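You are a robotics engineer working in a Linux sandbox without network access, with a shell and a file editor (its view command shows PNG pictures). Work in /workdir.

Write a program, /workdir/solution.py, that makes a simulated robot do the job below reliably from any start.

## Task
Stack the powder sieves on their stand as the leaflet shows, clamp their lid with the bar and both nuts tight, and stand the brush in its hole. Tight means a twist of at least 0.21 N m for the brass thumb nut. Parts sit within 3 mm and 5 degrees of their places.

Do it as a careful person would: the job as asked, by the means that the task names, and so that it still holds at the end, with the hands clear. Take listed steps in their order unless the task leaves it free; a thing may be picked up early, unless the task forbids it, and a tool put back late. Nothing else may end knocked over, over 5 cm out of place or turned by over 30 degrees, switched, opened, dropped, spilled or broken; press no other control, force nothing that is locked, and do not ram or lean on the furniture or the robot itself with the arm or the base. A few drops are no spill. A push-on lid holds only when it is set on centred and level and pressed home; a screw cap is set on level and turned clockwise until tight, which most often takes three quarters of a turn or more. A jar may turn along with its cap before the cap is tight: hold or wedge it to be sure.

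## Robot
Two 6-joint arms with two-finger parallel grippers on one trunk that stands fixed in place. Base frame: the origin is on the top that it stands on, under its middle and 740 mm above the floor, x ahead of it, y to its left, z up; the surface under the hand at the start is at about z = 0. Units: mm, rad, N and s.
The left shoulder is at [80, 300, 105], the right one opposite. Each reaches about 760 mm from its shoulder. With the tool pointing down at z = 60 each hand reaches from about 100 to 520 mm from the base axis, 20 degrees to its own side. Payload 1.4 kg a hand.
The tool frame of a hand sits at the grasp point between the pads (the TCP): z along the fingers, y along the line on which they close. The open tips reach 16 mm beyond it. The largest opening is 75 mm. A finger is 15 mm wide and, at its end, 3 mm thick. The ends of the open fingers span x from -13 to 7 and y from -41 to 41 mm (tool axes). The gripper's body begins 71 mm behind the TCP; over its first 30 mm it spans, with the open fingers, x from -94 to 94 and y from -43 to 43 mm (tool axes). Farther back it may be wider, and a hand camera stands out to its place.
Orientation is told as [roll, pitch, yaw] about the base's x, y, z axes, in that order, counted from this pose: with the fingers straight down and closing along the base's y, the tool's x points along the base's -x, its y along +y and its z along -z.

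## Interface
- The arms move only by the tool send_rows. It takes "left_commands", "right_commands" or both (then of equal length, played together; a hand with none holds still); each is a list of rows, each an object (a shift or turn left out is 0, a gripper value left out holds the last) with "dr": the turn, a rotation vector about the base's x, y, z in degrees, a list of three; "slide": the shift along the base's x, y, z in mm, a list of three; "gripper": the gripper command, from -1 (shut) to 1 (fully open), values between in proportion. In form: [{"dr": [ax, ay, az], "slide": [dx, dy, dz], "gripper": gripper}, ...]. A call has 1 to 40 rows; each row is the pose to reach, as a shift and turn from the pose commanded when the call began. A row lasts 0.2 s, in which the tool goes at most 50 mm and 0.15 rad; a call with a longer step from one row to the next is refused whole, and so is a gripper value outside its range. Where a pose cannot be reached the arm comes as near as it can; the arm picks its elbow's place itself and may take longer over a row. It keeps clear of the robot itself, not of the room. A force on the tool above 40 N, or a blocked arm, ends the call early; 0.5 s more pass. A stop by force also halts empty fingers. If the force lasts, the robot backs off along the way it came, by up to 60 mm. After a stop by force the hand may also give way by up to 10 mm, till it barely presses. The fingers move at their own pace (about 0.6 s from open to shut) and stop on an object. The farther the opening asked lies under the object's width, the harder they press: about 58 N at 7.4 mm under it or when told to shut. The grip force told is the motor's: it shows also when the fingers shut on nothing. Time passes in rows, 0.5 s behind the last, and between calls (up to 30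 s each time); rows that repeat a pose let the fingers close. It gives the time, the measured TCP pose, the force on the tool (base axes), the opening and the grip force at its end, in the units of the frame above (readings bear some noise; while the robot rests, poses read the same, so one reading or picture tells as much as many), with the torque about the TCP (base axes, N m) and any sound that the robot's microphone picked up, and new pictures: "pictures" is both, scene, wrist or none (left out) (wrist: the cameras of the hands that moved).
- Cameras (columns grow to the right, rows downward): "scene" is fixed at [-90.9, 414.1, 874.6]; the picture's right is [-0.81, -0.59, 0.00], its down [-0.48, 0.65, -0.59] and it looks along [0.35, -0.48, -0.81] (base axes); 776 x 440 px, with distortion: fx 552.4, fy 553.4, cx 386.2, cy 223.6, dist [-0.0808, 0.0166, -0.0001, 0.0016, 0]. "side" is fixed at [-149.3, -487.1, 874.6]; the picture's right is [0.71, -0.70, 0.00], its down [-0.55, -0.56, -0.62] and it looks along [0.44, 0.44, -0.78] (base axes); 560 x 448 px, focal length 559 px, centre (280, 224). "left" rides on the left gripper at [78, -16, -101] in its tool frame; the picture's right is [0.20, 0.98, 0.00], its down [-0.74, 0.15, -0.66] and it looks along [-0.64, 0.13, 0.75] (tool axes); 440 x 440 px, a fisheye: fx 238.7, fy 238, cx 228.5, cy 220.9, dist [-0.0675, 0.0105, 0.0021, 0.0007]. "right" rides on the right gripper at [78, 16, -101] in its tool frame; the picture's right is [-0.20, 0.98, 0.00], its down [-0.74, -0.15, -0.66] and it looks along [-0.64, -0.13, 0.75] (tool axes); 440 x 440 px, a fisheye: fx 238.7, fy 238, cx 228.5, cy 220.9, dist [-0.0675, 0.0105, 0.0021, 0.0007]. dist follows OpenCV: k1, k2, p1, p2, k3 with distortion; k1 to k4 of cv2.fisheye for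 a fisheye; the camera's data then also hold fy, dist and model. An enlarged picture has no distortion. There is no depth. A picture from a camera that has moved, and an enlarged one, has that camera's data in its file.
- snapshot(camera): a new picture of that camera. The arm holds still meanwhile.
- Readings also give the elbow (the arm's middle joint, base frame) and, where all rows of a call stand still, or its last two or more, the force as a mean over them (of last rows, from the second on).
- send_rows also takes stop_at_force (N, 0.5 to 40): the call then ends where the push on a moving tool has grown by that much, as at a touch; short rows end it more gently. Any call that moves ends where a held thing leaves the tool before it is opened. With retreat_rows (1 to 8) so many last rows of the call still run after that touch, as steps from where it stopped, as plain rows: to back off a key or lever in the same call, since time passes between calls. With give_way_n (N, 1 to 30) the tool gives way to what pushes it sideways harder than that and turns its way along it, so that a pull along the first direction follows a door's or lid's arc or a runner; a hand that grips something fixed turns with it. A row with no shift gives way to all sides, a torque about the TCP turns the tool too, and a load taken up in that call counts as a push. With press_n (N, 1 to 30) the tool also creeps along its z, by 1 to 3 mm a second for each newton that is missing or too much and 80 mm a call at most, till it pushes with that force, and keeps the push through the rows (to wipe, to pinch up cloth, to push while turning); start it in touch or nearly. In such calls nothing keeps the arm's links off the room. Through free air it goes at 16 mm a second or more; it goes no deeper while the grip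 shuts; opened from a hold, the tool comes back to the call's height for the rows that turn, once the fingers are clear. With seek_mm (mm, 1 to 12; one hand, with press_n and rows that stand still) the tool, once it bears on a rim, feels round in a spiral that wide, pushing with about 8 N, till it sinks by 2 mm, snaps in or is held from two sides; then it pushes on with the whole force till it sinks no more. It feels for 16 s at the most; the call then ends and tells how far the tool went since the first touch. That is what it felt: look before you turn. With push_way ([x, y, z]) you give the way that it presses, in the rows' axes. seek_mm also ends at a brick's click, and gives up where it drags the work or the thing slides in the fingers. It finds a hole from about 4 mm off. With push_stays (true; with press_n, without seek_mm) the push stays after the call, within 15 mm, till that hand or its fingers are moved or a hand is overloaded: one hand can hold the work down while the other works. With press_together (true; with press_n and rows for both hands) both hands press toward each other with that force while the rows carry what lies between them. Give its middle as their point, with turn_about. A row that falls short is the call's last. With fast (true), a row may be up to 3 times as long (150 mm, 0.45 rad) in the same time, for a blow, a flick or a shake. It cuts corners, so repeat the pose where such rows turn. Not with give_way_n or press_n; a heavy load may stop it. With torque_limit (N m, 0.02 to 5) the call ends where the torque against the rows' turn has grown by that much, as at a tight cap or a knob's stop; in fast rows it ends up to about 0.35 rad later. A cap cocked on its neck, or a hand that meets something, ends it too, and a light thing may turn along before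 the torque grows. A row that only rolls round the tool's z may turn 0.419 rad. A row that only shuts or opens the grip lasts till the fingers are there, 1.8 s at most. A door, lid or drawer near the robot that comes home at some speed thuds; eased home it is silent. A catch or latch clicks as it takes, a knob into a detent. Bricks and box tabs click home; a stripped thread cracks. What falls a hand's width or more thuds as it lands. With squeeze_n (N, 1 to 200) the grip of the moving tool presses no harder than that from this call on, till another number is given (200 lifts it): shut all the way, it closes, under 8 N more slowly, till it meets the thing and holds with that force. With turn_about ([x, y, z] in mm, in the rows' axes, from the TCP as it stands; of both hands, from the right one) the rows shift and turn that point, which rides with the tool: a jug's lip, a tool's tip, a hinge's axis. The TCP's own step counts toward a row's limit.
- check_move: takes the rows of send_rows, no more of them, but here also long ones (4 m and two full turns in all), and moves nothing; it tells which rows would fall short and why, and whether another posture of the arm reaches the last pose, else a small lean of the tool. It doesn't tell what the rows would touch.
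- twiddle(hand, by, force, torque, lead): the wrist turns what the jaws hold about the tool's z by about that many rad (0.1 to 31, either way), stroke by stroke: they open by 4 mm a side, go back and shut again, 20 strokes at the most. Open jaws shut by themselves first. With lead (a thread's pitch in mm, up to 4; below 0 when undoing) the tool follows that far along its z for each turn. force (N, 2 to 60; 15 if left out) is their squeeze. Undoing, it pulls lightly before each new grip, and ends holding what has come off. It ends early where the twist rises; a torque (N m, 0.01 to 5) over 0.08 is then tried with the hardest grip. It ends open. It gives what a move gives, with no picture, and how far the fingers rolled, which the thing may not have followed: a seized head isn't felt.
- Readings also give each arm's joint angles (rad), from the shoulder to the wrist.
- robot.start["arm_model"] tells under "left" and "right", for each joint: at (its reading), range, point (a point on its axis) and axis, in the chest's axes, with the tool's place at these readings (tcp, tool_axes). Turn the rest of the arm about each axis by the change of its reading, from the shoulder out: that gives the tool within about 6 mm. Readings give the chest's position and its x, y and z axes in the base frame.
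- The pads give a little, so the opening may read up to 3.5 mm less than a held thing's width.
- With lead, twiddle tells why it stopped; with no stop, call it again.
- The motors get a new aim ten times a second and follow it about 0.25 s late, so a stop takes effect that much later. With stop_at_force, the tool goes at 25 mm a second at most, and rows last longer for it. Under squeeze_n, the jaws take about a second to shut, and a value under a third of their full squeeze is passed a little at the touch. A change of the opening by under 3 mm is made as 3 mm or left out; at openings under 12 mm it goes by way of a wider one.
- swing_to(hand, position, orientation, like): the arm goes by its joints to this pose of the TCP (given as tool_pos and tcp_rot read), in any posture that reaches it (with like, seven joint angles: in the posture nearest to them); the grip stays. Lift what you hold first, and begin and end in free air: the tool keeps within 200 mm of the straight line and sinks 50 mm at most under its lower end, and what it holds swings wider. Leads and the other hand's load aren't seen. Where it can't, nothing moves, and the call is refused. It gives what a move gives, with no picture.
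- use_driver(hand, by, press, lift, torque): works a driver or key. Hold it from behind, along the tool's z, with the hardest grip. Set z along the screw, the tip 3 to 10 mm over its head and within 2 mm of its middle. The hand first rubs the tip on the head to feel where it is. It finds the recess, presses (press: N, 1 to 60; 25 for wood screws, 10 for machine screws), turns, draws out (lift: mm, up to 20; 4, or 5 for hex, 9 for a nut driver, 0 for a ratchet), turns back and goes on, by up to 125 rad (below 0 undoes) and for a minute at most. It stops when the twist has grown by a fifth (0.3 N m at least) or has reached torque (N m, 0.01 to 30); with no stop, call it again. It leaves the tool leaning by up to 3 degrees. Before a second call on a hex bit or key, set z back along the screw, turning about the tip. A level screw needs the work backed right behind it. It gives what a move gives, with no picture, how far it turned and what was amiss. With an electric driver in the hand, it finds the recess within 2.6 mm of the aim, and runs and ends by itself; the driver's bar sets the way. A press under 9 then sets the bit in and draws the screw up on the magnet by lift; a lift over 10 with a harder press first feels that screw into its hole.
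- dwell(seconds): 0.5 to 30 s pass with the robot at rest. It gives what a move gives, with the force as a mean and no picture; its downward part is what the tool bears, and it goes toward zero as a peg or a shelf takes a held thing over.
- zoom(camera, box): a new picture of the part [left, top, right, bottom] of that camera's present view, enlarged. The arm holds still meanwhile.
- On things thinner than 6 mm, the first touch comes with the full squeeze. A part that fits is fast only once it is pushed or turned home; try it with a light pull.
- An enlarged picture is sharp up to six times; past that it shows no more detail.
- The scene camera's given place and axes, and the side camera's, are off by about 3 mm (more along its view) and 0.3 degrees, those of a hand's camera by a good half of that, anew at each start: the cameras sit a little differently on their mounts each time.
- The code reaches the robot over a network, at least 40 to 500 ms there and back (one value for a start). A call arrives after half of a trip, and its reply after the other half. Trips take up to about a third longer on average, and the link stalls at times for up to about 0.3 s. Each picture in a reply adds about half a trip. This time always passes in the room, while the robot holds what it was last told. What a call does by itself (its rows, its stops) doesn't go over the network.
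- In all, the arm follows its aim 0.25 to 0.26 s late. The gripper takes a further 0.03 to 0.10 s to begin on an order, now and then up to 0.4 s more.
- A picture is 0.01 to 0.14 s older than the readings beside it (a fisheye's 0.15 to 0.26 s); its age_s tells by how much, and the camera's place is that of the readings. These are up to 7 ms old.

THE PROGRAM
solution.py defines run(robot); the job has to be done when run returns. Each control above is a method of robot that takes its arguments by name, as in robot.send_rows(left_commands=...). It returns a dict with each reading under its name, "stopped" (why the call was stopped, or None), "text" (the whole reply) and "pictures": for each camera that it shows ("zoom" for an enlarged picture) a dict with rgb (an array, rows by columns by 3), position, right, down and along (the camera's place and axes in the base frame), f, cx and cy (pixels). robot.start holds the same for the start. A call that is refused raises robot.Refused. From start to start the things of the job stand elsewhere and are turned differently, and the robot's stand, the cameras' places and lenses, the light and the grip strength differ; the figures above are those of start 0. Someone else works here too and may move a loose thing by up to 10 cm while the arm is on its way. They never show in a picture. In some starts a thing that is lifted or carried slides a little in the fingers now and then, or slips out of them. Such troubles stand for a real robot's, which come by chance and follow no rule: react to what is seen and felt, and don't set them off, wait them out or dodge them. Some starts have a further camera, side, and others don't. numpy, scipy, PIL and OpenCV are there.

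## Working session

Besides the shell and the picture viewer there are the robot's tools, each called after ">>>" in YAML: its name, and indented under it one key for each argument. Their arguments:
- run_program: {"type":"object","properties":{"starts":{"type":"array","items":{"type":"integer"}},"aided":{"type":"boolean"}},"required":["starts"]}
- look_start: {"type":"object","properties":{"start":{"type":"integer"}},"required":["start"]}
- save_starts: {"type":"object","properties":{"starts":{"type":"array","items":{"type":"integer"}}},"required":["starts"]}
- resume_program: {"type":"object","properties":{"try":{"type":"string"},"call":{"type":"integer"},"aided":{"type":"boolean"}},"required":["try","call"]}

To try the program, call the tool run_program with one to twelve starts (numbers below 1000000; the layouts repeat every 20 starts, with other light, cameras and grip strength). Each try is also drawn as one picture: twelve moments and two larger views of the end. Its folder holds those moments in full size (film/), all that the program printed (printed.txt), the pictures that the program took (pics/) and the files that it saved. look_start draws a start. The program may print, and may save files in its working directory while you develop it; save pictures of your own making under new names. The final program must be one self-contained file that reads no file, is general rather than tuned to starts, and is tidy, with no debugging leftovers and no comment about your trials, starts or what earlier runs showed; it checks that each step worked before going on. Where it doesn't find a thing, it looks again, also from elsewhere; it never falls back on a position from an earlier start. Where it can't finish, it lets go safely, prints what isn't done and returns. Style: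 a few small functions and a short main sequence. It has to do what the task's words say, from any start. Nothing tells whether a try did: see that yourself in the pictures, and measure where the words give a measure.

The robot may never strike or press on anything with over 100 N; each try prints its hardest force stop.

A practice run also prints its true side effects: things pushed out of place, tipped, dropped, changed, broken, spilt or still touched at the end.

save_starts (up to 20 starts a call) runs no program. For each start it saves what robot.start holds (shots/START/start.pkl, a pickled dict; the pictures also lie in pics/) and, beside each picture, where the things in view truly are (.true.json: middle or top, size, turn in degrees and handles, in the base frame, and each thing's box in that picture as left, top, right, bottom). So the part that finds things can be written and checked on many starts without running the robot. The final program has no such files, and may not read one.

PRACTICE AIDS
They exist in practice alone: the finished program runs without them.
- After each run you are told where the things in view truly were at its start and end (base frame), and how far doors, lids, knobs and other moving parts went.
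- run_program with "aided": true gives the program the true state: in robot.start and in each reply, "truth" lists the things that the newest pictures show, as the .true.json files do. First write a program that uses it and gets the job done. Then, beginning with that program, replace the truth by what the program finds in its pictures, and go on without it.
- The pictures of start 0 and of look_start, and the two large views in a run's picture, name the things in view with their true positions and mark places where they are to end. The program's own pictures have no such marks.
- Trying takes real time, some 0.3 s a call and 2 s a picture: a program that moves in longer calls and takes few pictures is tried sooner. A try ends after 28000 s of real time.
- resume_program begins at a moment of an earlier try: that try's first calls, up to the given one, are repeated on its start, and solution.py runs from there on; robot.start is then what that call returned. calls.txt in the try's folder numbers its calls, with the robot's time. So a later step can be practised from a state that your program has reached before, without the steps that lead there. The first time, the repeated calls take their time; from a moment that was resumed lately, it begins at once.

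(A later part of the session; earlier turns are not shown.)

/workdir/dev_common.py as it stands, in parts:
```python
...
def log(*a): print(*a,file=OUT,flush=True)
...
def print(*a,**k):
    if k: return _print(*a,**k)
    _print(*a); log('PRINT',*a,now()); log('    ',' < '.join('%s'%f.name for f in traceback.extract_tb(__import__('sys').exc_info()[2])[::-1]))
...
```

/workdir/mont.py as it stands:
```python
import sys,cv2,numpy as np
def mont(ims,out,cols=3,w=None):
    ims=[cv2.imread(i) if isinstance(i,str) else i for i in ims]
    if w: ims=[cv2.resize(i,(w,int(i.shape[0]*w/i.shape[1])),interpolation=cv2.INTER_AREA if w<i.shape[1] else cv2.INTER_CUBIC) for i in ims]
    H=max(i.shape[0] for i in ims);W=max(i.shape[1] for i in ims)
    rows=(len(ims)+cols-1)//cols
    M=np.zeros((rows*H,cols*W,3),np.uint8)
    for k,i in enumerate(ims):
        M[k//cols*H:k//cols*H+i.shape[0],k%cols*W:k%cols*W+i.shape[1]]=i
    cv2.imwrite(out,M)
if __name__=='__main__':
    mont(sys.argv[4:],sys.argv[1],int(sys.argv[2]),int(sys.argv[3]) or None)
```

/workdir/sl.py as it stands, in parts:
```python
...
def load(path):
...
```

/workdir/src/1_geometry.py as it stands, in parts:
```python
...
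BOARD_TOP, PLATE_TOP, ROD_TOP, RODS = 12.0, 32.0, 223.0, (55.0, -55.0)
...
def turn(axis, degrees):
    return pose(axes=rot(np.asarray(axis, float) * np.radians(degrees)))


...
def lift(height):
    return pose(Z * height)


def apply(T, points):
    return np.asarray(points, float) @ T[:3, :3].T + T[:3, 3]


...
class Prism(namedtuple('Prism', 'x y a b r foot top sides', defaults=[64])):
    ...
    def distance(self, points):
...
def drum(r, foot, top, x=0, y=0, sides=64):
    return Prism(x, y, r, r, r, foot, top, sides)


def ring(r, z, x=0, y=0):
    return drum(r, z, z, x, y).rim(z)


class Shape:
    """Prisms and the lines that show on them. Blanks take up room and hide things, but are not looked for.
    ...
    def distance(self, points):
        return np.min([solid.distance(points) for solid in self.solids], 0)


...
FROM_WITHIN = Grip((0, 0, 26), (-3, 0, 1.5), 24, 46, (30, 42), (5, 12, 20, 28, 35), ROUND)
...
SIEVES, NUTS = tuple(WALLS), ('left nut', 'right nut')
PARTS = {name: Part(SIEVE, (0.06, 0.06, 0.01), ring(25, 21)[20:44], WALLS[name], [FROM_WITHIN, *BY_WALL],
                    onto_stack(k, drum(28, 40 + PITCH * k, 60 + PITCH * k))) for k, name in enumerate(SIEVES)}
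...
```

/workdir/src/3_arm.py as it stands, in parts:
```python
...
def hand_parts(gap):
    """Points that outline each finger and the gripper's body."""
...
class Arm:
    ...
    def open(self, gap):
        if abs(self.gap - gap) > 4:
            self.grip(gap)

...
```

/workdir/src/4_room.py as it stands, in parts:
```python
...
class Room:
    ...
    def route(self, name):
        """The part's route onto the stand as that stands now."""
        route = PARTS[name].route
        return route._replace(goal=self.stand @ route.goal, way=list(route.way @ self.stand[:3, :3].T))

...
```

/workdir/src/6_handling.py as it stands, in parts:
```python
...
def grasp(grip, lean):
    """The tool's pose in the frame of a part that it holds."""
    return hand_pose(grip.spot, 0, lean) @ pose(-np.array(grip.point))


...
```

View /workdir/runs/037_start58/film.png

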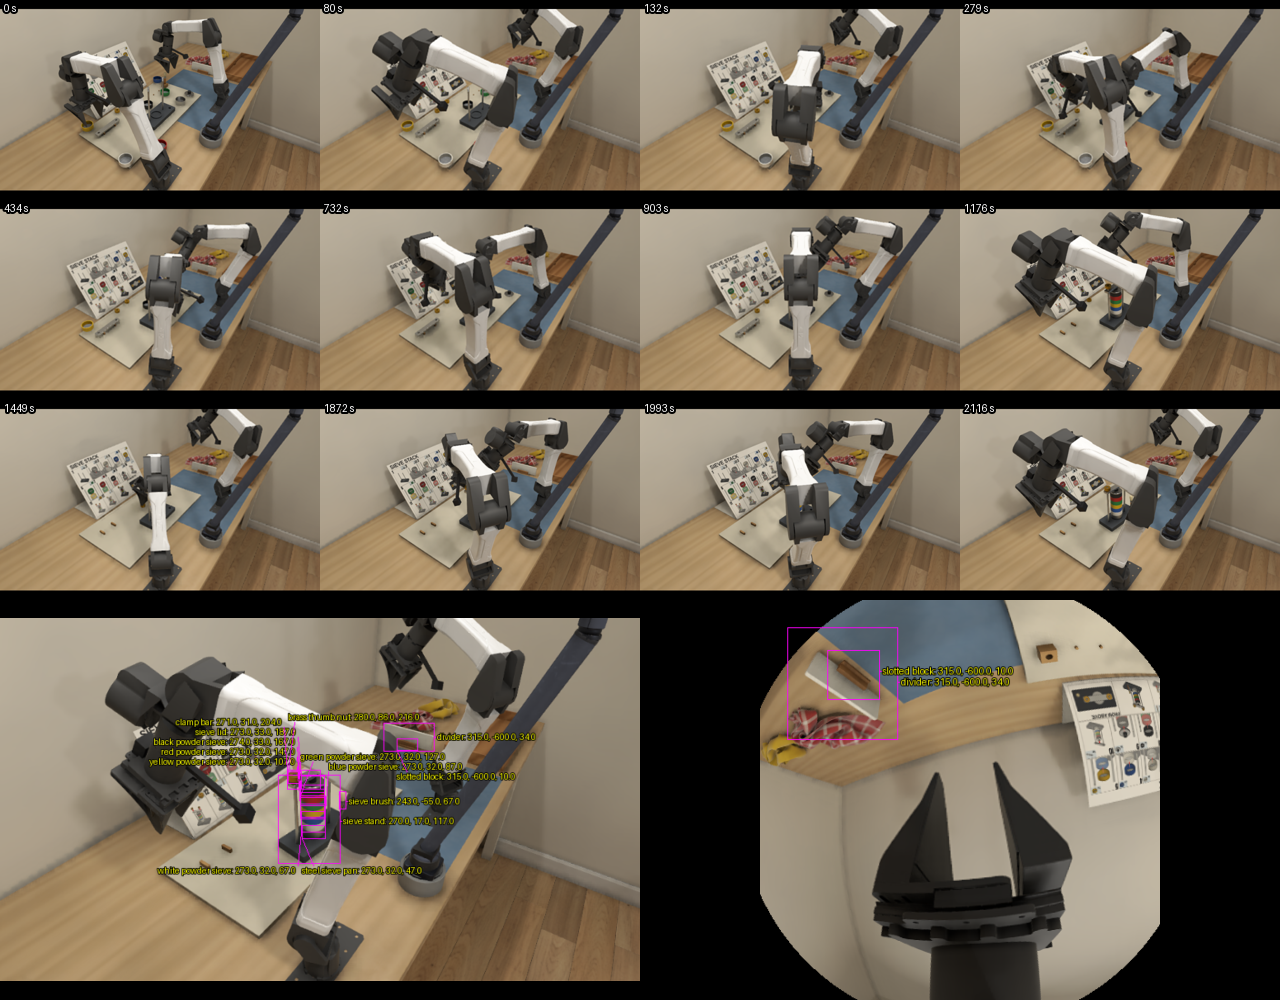

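```bash
cd /workdir; R=runs/037_start55; python3 mont.py v/m.png 4 380 $R/o174*.jpg $R/o175*.jpg $R/o176*.jpg $R/o183*.jpg; ls $R/o17[3-6]*.jpg; awk '/PRINT black/{f=1} f' $R/log.txt | awk '/DONE black/{exit} 1' | grep "fused\|NOTE\|grip\|plan\|let go\|PRINT" | cut -c1-150; python3 - <<'EOF'
import json,glob,cv2,numpy as np
from mont import mont
ims=[]
for i in range(20):
    for cam in('scene','side'):
        fs=glob.glob(f'shots/{i}/pics/*{cam}.true.json')
        if not fs: continue
        d=json.load(open(fs[0])); d=d if isinstance(d,list) else d.get('things',d)
        t=[t for t in d if t['name']=='leaflet']
        if t:
            b=[int(x) for x in t[0]['box']]; im=cv2.imread(fs[0].replace('.true.json','.png'))[max(b[1],0):b[3],max(b[0],0):b[2]]
            ims.append(cv2.resize(im,(300,260),interpolation=cv2.INTER_CUBIC)); break
print(len(ims)); mont(ims,'v/l.png',5)
EOF
```

```text
runs/037_start55/o173_rsieve.jpg
runs/037_start55/o174_rstand.jpg
runs/037_start55/o175_lstand.jpg
runs/037_start55/o176_lsieve.jpg
PRINT black: it does not go home [t955 c691 cpu182 07:01]
 plan black [ 17.9 171.7  12. ] t0 route ('right', (0, 0, 26), 12, 29, 2, 18, (29, 2, 12)) [t961 c696 cpu184 07:01]
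  NOTE right ["stopped in row 5 (right hand): touch"] F [-1.8 -2.8 -3. ] gap 39.1 at [ 15.4 170.2  83.5] [t970 c701 cpu185 07:02]
 plan black [122.9  31.7  12. ] t0 route ('right', (0, 0, 26), 12, 135, 2, 18, (59, 2, 12)) [t972 c703 cpu188 07:02]
  NOTE right ["stopped in row 17 (right hand): touch"] F [-0.8  0.5  3.7] gap 39.3 at [120.6  26.7  44.7] [t985 c708 cpu189 07:02]
  let go [t989 c710 cpu189 07:02]
 plan black [121.6  29.7  12. ] t0 route ('right', (0, 0, 26), 12, 119, 2, 18, (59, 2, 12)) [t1006 c723 cpu193 07:02]
   grip 35.1 0.0 F [-1.8 -1.3  2.5]
  fused [  0.7   0.2 176.3  -0.1   0.6  60.3] TRUE black [  0.   1. 177.] t0 y-102 F [-2.6 -2.5 -3.3]
  fused [  0.9  -0.6 162.   -0.3   0.1  59.9] TRUE black [  0.   0. 163.] t1 y-102 F [ 0.4  0.4 -1.1]
  NOTE right ["stopped in row 6 (right hand): touch"] F [-2.5 -2.6 -2.1] gap 36.5 at [ -1.5  -3.1 185.4] [t1081 c782 cpu202 07:04]
  fused [ -0.9   1.  153.   -0.2   0.5  59.8] TRUE black [ -2.   2. 154.] t0 y-102 F [2.  3.5 5.9]
  fused [  0.4   0.  153.2  -0.1   0.4  59.8] TRUE black [ -1.   1. 154.] t1 y-102 F [3.2 4.6 3.1]
  let go [t1101 c797 cpu206 07:05]
9
```

View /workdir/v/m.png

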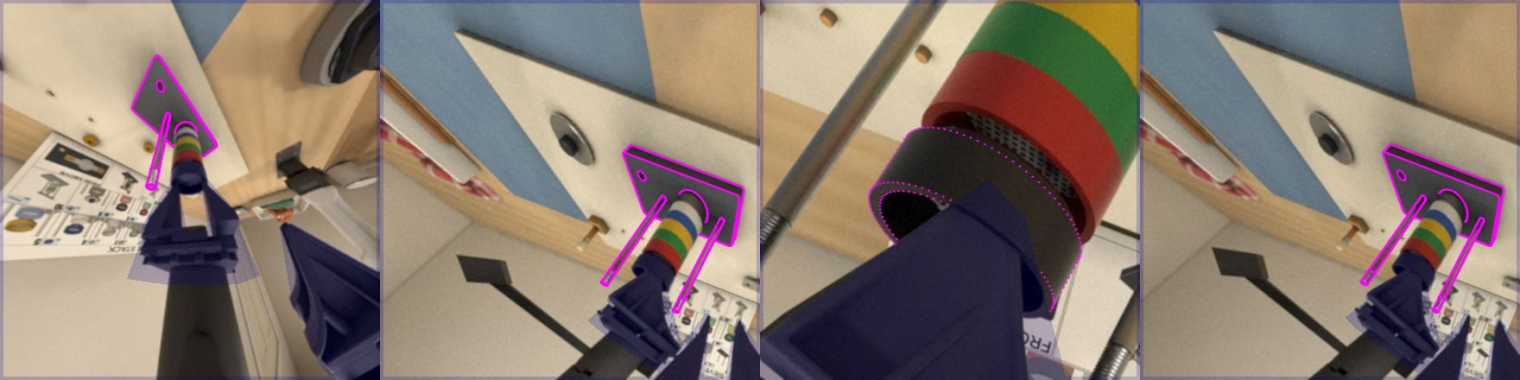

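```bash
cd /workdir; cat > t43.py <<'EOF'
from devlib import *
rods=Shape([drum(3.9,32,223,y=y) for y in RODS])
for level in (5,6):
  for lean in (5,12,20,28,35):
    row=[]
    for yaw in (0,15,30,45,60):
        best=[]
        for dz in (9,4,0):
            T=lift(34+20*level+dz)@turn(Z,yaw)@grasp(FROM_WITHIN,lean)
            d=[(rods.distance(apply(T,p)).min(),p[rods.distance(apply(T,p)).argmin()]) for p in hand_parts(36)]
            best.append(min(d,key=lambda x:x[0]))
        row.append('%d:%s %s'%(yaw,'/'.join('%.0f'%b[0] for b in best),best[-1][1].astype(int)))
    print(level,lean,' | '.join(row))
for dz in (9,0):
  T=lift(154+dz)@turn(Z,60)@grasp(FROM_WITHIN,12); print(apply(inv(T),[(0,55,223),(0,-55,223)]))
EOF
python3 t43.py; grep -h "plan \(black\|red\|lid\).* route (" runs/03[457]_*/log.txt | sed 's/.*plan \([a-z]*\) .*route (.\([a-z]*\)., ([^)]*), \([-0-9]*\), .*(\([-0-9]*\), [0-9]*, \([0-9]*\))).*/\1 lean \3 yaw \4/' | sed 's/yaw -/yaw /' | sort | uniq -c | sort -k2,2 -k4n | awk '{printf "%s:%s/%s x%s  ",$2,$4,$6,$1}'
```

```text
5 5 0:10/10/10 [ -4 -42 -53] | 15:7/7/7 [  7 -42 -52] | 30:4/2/2 [-34  42 -53] | 45:2/-0/-0 [-48  42 -53] | 60:-1/-1/-1 [-52  29 -35]
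5 12 0:9/9/9 [-11 -42 -53] | 15:8/8/8 [-26  42 -53] | 30:4/3/2 [-41  42 -53] | 45:1/1/1 [-52  34 -35] | 60:0/-1/-1 [-60  30 -42]
5 20 0:10/10/10 [-19 -42 -53] | 15:8/8/8 [ -4 -42 -53] | 30:2/2/2 [  7 -42 -52] | 45:3/-1/-2 [-60  37 -42] | 60:8/5/3 [-63  24 -43]
5 28 0:11/10/9 [-34 -42 -53] | 15:8/8/8 [-19 -42 -53] | 30:2/2/2 [ -7 -42 -68] | 45:-1/-1/-3 [  3 -38 -68] | 60:8/6/6 [  3 -24 -68]
5 35 0:13/11/10 [-41 -42 -53] | 15:8/7/7 [-26 -42 -53] | 30:2/2/2 [-18 -42 -66] | 45:-1/-1/-1 [  7 -40 -48] | 60:0/0/0 [  3 -24 -68]
6 5 0:20/18/15 [ -4 -42 -53] | 15:14/12/11 [  7 -40 -48] | 30:15/13/13 [  7 -40 -48] | 45:3/2/2 [-46  32 -30] | 60:3/2/-1 [-52  29 -35]
6 12 0:23/19/15 [-11 -42 -53] | 15:14/12/11 [  7 -40 -48] | 30:11/9/7 [  7 -40 -48] | 45:6/3/3 [-46  32 -30] | 60:10/8/5 [-52  29 -35]
6 20 0:24/20/17 [-19 -42 -53] | 15:15/14/12 [ -4 -42 -53] | 30:7/6/3 [  7 -40 -48] | 45:11/9/7 [-46  32 -30] | 60:17/15/13 [-52  29 -35]
6 28 0:25/21/18 [-19 -42 -53] | 15:18/15/12 [-11 -42 -53] | 30:6/5/4 [  3 -42 -53] | 45:6/3/2 [  7 -42 -53] | 60:15/13/12 [  7 -18 -55]
6 35 0:26/24/20 [-26 -42 -53] | 15:19/15/13 [-11 -42 -53] | 30:7/7/3 [ -4 -42 -53] | 45:1/-1/-1 [  7 -40 -48] | 60:10/8/7 [  7 -18 -62]
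[[-56.66  27.5  -21.85]
 [ 36.52 -27.5  -41.66]]
[[-58.53  27.5  -30.66]
 [ 34.65 -27.5  -50.46]]
black:12/29 x1  black:12/59 x8  black:20/47 x1  black:20/0 x2  black:20/14 x3  black:20/59 x9  black:20/45 x16  lid:25/32 x1  lid:25/14 x2  lid:25/45 x8  lid:25/29 x10  lid:25/59 x14  lid:30/14 x1  lid:30/29 x1  lid:30/45 x2  lid:30/59 x4  lid:40/14 x1  lid:45/14 x1  lid:45/0 x2  red:12/14 x10  red:12/0 x13  red:20/62 x1  red:20/0 x3  red:20/14 x7  red:20/59 x13  
```

View /workdir/v/l.png

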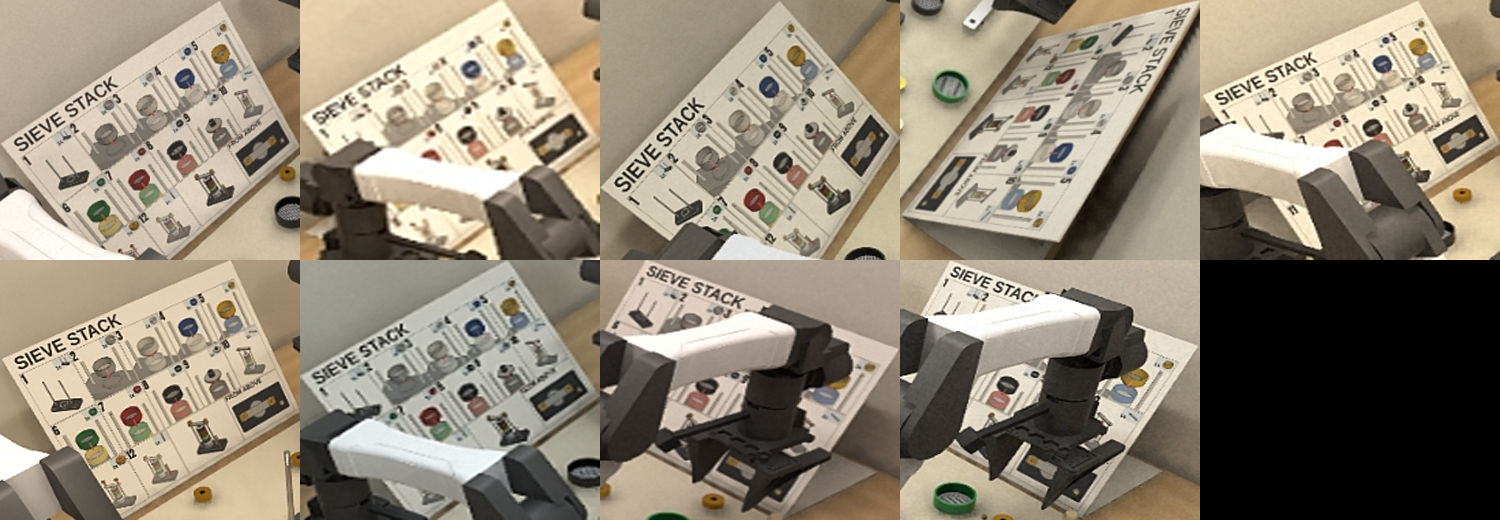

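```bash
cd /workdir; cat > t44.py <<'EOF'
from devlib import *
import re,collections
from scipy.spatial import ConvexHull
rod=np.vstack([ring(3.9,z,y=y) for y in RODS for z in np.arange(222,100,-2.)])
def hullclear(T,gap):
    return min((np.pad(apply(inv(T),rod),((0,0),(0,1)),constant_values=1)@ConvexHull(p).equations.T).max(1).min() for p in hand_parts(gap)[:2])
rods=Shape([drum(3.9,32,223,y=y) for y in RODS])
st=collections.defaultdict(list)
for f in glob.glob('runs/03[457]_*/log.txt'):
    cur=None
    for l in open(f):
        m=re.match(r" plan (\w+) .* route \('(\w+)', \(.*?\), (-?\d+), .*\((-?\d+), \d+, \d+\)\)",l)
        if m and m[1] in (*SIEVES,'lid'): cur=(m[1],int(m[3]),15*round(abs(int(m[4]))/15)); n=0; fused=0
        elif l.startswith(' plan'): cur=None
        if cur and 'touch' in l and fused: n+=1
        if cur and 'fused' in l: fused=1
        if cur and ('let go' in l or 'PRINT' in l):
            if fused: st[cur].append(n)
            cur=None
for k in sorted(st,key=lambda k:(list(PARTS).index(k[0]),k[1:])):
    g=PARTS[k[0]].grips[0]; gap=36 if k[0]!='lid' else 20; T=PARTS[k[0]].route.goal@turn(Z,k[2])@grasp(g,k[1])
    if list(PARTS).index(k[0])>3 or sum(st[k]): print(k,'model %.0f hull %.0f'%(min(rods.distance(apply(T,p)).min() for p in hand_parts(gap)),hullclear(T,gap)),''.join(map(str,st[k])))
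EOF
python3 t44.py
```

```text
('pan', 35, 0) model 9 hull 9 100200000000000000000000000000000000
('white', 5, 0) model 9 hull 9 000000001100000000000001000000000
('blue', 28, 0) model 9 hull 9 0100
('yellow', 5, 0) model 9 hull 9 10000002000000
('yellow', 12, 0) model 9 hull 9 0001010
('yellow', 20, 0) model 9 hull 9 000000001000
('yellow', 35, 0) model 9 hull 9 1
('green', 5, 0) model 9 hull 9 000000
('green', 12, 0) model 9 hull 9 00000000000000
('green', 12, 60) model -1 hull -12 0
('green', 20, 0) model 9 hull 9 0000020020000
('green', 28, 0) model 9 hull 9 00
('green', 28, 15) model 7 hull 7 0
('red', 12, 0) model 9 hull 9 00000000
('red', 12, 15) model 8 hull 7 000000000
('red', 20, 0) model 10 hull 9 00
('red', 20, 15) model 8 hull 7 000000
('red', 20, 60) model 3 hull -8 00000300000
('black', 12, 60) model 5 hull -6 7113200
('black', 20, 0) model 17 hull 13 00
('black', 20, 15) model 12 hull 10 000
('black', 20, 45) model 7 hull 2 00000000000000101
('black', 20, 60) model 13 hull 3 00010000
('lid', 25, 15) model 26 hull 24 00
('lid', 25, 30) model 20 hull 17 000313400
('lid', 25, 45) model 17 hull 13 000000
('lid', 25, 60) model 21 hull 19 00010000200
('lid', 30, 30) model 18 hull 17 0
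('lid', 30, 45) model 14 hull 10 0
('lid', 30, 60) model 17 hull 17 030
('lid', 40, 15) model 29 hull 24 0
('lid', 45, 0) model 35 hull 29 0
('lid', 45, 15) model 30 hull 24 0
```

```bash
cd /workdir; for s in 44 55 56; do echo == $s; awk '/DROP brush/{f=1} f' runs/037_start$s/log.txt | grep -v "^ view\|pic \|lost\|stand\|learn\|inspect\|watch\|^     " | awk '/ see /{last=$0; next} {if(last && /grip|NOTE|PRINT/) print last; last=""; print}' | sed 's/stopped in row/row/; s/\[t\([0-9]*\) c.*/t\1/' | cut -c1-165 | grep -v "route None" | head -32; done
```

```text
== 44
DROP brush [  69.3 -179.5  157.1] LANDED TRUE brush [ 174.  -271.   -29.5] t88 y-161
PRINT brush: injected drop t2110
 plan brush [ 149.8 -230.5   18.8] t88 relay ('right', (0, 0, 46), np.float64(-77.67998855086924), 90, 2, 12, None) t2164
   see 351 r brush d [-0.5  0.2 -0.3  0.2  0.3  0. ] 0.56 at [ 147.5 -230.4   15.4] t89 TRUE brush [ 174.  -271.   -29.5] t88 y-161
  NOTE right ["row 4 (right hand): touch"] F [-5.7 -0.6 -1.6] gap 35.7 at [ 170.5 -271.9   48.5] t2191
   grip 0.0 38.8 F [-4.4 -0.9 -0.9]
PRINT brush: the grip missed t2193
 plan brush [ 144.  -230.    19.3] t89 relay ('right', (0, 0, 46), np.float64(-78.69983666008386), 90, 2, 12, None) t2232
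   see 357 r brush d [-0.3  0.1 -0.5  0.5  0.3 -0. ] 0.54 at [ 147.8 -231.3   16.3] t90 TRUE brush [ 174.  -271.   -29.5] t88 y-161
  NOTE right ["row 4 (right hand): touch"] F [-5.4 -0.8 -1.8] gap 35.9 at [ 171.7 -273.6   47.9] t2265
   grip 0.0 38.3 F [-4.  -0.7  0.1]
PRINT brush: the grip missed t2266
 plan brush [ 146.6 -229.8   19. ] t88 relay ('right', (0, 0, 46), np.float64(-78.24474705322272), 90, 2, 12, None) t2767
   see 411 r brush d [-0.6 -0.1  1.   0.   0.2  0. ] 0.55 at [ 148.4 -231.9   15.5] t89 TRUE brush [ 174.  -271.   -29.5] t88 y-161
  NOTE right ["row 3 (right hand): touch"] F [-3.4 -0.2  1.2] gap 35.9 at [ 170.8 -274.4   47.8] t2791
   grip 0.0 38.6 F [-5.2 -0.2 -0.9]
PRINT brush: the grip missed t2792
 plan brush [ 144.3 -228.5   22.7] t89 route ('right', (0, 0, 46), 55, -36, 2, 8, (56, 2, 16)) t2850
   see 418 r brush d [ 0.3  0.3  0.9  0.2  0.7 -0. ] 0.66 at [ 146.8 -231.8   18.6] t89 TRUE brush [ 174.  -271.   -29.5] t88 y-161
   grip 10.6 50.2 F [ 0.5 -0.1  3.7]
  fused [-22.4 -82.5  41.9   1.1  -3.5  57.2] TRUE brush [-27.  -83.   43.5] t4 y-148 F [2.1 0.4 2. ]
  fused [-27.9 -84.7  36.7   0.   -0.1  57.2] TRUE brush [-30.  -83.   38.5] t0 y-148 F [-0.9 -0.4  0.4]
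  fused [-26.5 -85.4  12.2   0.4   0.7  57. ] TRUE brush [-28.  -84.   18.5] t0 y-148 F [-1.6 -2.2  4.8]
  let go t2928
DONE brush t2942
END t2942
== 55
DROP brush [  58.6 -162.1  153. ] LANDED TRUE brush [  97.  -198.   -29.5] t88 y-143
PRINT brush: injected drop t1989
 plan brush [ 124.6 -241.    19. ] t90 relay ('right', (0, 0, 46), np.float64(-80.44894571167625), -43, 2, 10, None) t2053
   see 322 r brush d [ 0.1 -0.2  0.1  0.1 -0.1  0. ] 0.60 at [ 121.  -238.9   16.8] t90 TRUE brush [  97.  -198.   -29.5] t88 y-143
   grip 10.6 51.0 F [-0.5 -0.2  3. ]
 plan brush [ 58.8 196.5  20.3] t90 route ('left', (0, 0, 46), 55, -110, 2, 9, (0, 3, 10)) t2074
   see 324 r brush d [ 0.1 -0.4  0.  -0.6 -0.2 -0. ] 0.59 at [ 60.5 197.8  71.5] t92 TRUE brush [ 17.  175.   21.5] t91 y-63
  NOTE right ["row 3 (right hand): touch"] F [-2.8 -3.2 -2.3] gap 10.4 at [ 16.6 174.4  80.5] t2086
   see 325 r brush d [ 0.   0.  -0.   0.1 -0.1 -0. ] 0.57 at [171.3  55.   71.6] t91 TRUE brush [124.   69.   23.5] t91 y-106
  NOTE right ["row 4 (right hand): touch"] F [-3.6 -3.7 -2.5] gap 10.4 at [121.6  65.9  85.1] t2102
PRINT brush: there is no place to lay it down t2104
 plan brush [ 58.8 196.5  20.3] t90 route ('left', (0, 0, 46), 55, -110, 2, 9, (0, 3, 10)) t2104
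   see 326 r brush d [-0.1 -0.   0.  -0.   0.1 -0. ] 0.57 at [ 56.6 198.7  71.3] t91 TRUE brush [ 14.  175.   22.5] t91 y-62
  NOTE right ["row 3 (right hand): touch"] F [-2.7 -6.3 -3.4] gap 10.4 at [ 13.3 174.8  83.4] t2112
 plan brush [ 97.6 109.3  20.3] t90 route ('right', (0, 0, 46), 55, -46, 2, 9, (45, 3, 16)) t2114
   see 327 r brush d [ 0.1  0.   0.   0.  -0.1 -0. ] 0.57 at [ 97.1 108.9  69.6] t91 TRUE brush [123.   67.   22.5] t90 y30
  NOTE right ["row 3 (right hand): touch"] F [ 0.2 -0.7  0.5] gap 10.4 at [119.2  65.1  82.4] t2124
PRINT brush: there is no place to lay it down t2127
 plan brush [ 63.7 184.8  20.3] t90 route ('left', (0, 0, 46), 55, -118, 2, 9, (0, 3, 10)) t2127
   see 328 r brush d [-0.1  0.  -0.   0.  -0.1 -0. ] 0.58 at [ 61.7 183.8  66.8] t91 TRUE brush [ 16.  171.   18.5] t91 y-75
  NOTE right ["row 3 (right hand): touch"] F [-3.4 -5.5 -2.4] gap 10.4 at [ 11.9 168.1  78.9] t2139
 plan brush [109.3  79.1  20.3] t90 route ('right', (0, 0, 46), 55, -57, 2, 9, (45, 3, 16)) t2142
  let go t2164
 plan brush [108.1  87.7  18.2] t88 route ('right', (0, 0, 46), 55, -58, 2, 9, (45, 3, 16)) t2217
   see 338 r brush d [-1.9  0.5 -0.1  0.3  1.4 -0. ] 0.64 at [109.4  85.   22.4] t91 TRUE brush [125.   40.  -29.5] t88 y18
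   grip 11.0 50.6 F [-1.9  0.9  0.1]
  fused [-22.5 -86.9  41.5   1.1  -1.2  45.6] TRUE brush [-26.  -86.   42.5] t2 y-171 F [-0.4  0.5  1.2]
  fused [-20.6 -89.   36.   -0.   -0.2  45.1] TRUE brush [-25.  -86.   37.5] t0 y-171 F [1.  0.  1.6]
  fused [-20.3 -88.9  12.1  -0.2   0.1  45.4] TRUE brush [-25.  -86.   18.5] t0 y-172 F [-1.1 -1.   4.4]
  let go t2303
DONE brush t2315
END t2315
== 56
DROP brush [   7.1 -137.5  200.2] LANDED TRUE brush [  83.  -126.   -29.5] t88 y-170
PRINT brush: injected drop t1712
 plan brush [  75.  -168.    21.3] t88 relay ('right', (0, 0, 46), np.float64(98.0950668737246), 67, 2, 14, None) t1777
   see 306 r brush d [-0.4 -1.2 -2.4  0.3  0.2  0. ] 0.63 at [  77.9 -176.3   18.4] t90 TRUE brush [  83.  -126.   -29.5] t88 y-170
   grip 10.5 57.4 F [-2.6 -0.6  0.1]
 plan brush [-87.5 134.5  17.9] t88 route ('left', (0, 0, 46), 55, 35, 2, 9, (-1, 3, 10)) t1800
   see 308 r brush d [-0.1  0.  -0.1  0.2  0.1 -0. ] 0.81 at [-86.4 131.8  64.5] t89 TRUE brush [-51.  166.   13.5] t88 y143
  NOTE right ["row 17 (right hand): touch"] F [-0.8 -1.8  1.7] gap 10.5 at [-56.3 162.5  33. ] t1818
  let go t1822
 plan brush [-41.9 169.3  23.3] t87 route ('left', (0, 0, 46), 55, -100, 2, 16, (-1, 3, 10)) t1900
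   see 317 l brush d [ 3.9  1.1  1.5  0.2  1.5 -0. ] 0.48 at [-47.4 172.7  23.8] t91 TRUE brush [-53.  165.  -29.5] t88 y139
   grip 10.5 56.5 F [-0.1 -1.1  1.2]
   see 325 r brush d [  6.4 -12.2  -4.5   0.3  -0.9   0. ] 0.27 at [ -2.4 -96.2  58.4] t7 TRUE brush [-15.  -84.   30.5] t162 y-148
PRINT brush: a part is not where it was expected t1969
  short: right hand would fall short: row 12, 13, 14, 15, 16, 17, 18, 19, 20, 21, 22, 23, 24, 25, 26, 27, 28, 29, 30, 31, 32, 33 (row 12: the arm would meet the othe
  short: right hand would fall short: row 21, 22, 23, 24, 25, 26, 27, 28, 29, 30, 31, 32, 33, 34, 35 (row 21: the arm would meet the other arm; short by 15.0 mm and 
  short: right hand would fall short: row 12, 13, 14, 15, 16, 17, 18, 19, 20, 21, 22, 23, 24, 25, 26, 27, 28, 29, 30, 31, 32, 33 (row 12: the arm would meet the othe
  short: right hand would fall short: row 12, 13, 14, 15, 16, 17, 18, 19, 20, 21, 22, 23, 24, 25, 26, 27, 28, 29, 30, 31, 32, 33 (row 12: the arm would meet the othe
  short: right hand would fall short: row 13, 14, 15, 16, 20, 21, 22, 23, 24, 25, 26, 27, 28, 29, 30, 31, 32, 33, 34 (row 13: the arm would meet the other arm; short
  short: right hand would fall short: row 12, 13, 14, 15, 16, 17, 18, 19, 20, 21, 22, 23, 24, 25, 26, 27, 28, 29, 30, 31, 32 (row 12: the arm would meet the other ar
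  short: right hand would fall short: row 12, 13, 14, 15, 16, 17, 18, 19, 20, 21, 22, 23, 24, 25, 26, 27, 28, 29, 30, 31, 32 (row 12: the arm would meet the other ar
  short: right hand would fall short: row 12, 13, 14, 15, 16, 17, 18, 19, 20, 21, 22, 23, 24, 25, 26, 27, 28, 29, 30, 31, 32, 33 (row 12: the arm would meet the othe
  short: right hand would fall short: row 12, 13, 14, 15, 16, 17, 18, 19, 20, 21, 22, 23, 24, 25, 26, 27, 28, 29, 30, 31, 32 (row 12: the arm would meet the other ar
 plan brush [ 16.1 169.1  12. ] t0 route ('left', (0, 0, 46), 55, -89, 2, 32, (-1, 3, 10)) t1980
   see 326 l brush d [ 3.1  0.1 -2.3  0.1  1.8  0. ] 0.53 at [  4.2 169.7  43.6] t7 TRUE brush [  4.  170.   10.5] t158 y180
  NOTE left ["row 6 (left hand): touch"] F [-3.   2.1 -1.5] gap 10.8 at [  5.4 165.6  93.7] t1994
 plan brush [121.1  64.1  12. ] t0 route ('right', (0, 0, 46), 55, 105, 2, 31, (58, 3, 17)) t1996
   see 327 l brush d [-4.2 -0.  -1.5  0.6  0.8  0. ] 0.42 at [108.6  64.   45. ] t3 TRUE brush [111.   73.   19.5] t150 y121
  NOTE left ["row 8 (left hand): touch"] F [-5.4  0.8 -1.8] gap 10.8 at [103.2  56.7  81.6] t2005
PRINT brush: there is no place to lay it down t2008
  short: right hand would fall short: row 26, 27, 28, 29, 30, 31 (row 26: the arm would meet the other arm; short by 4.0 mm and 0.0 rad; another posture of the arm r
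  short: right hand would fall short: row 27, 28, 29, 30, 31, 32, 33, 34, 35 (row 27: the arm would meet the other arm; short by 9.0 mm and 0.017 rad; another postur
```

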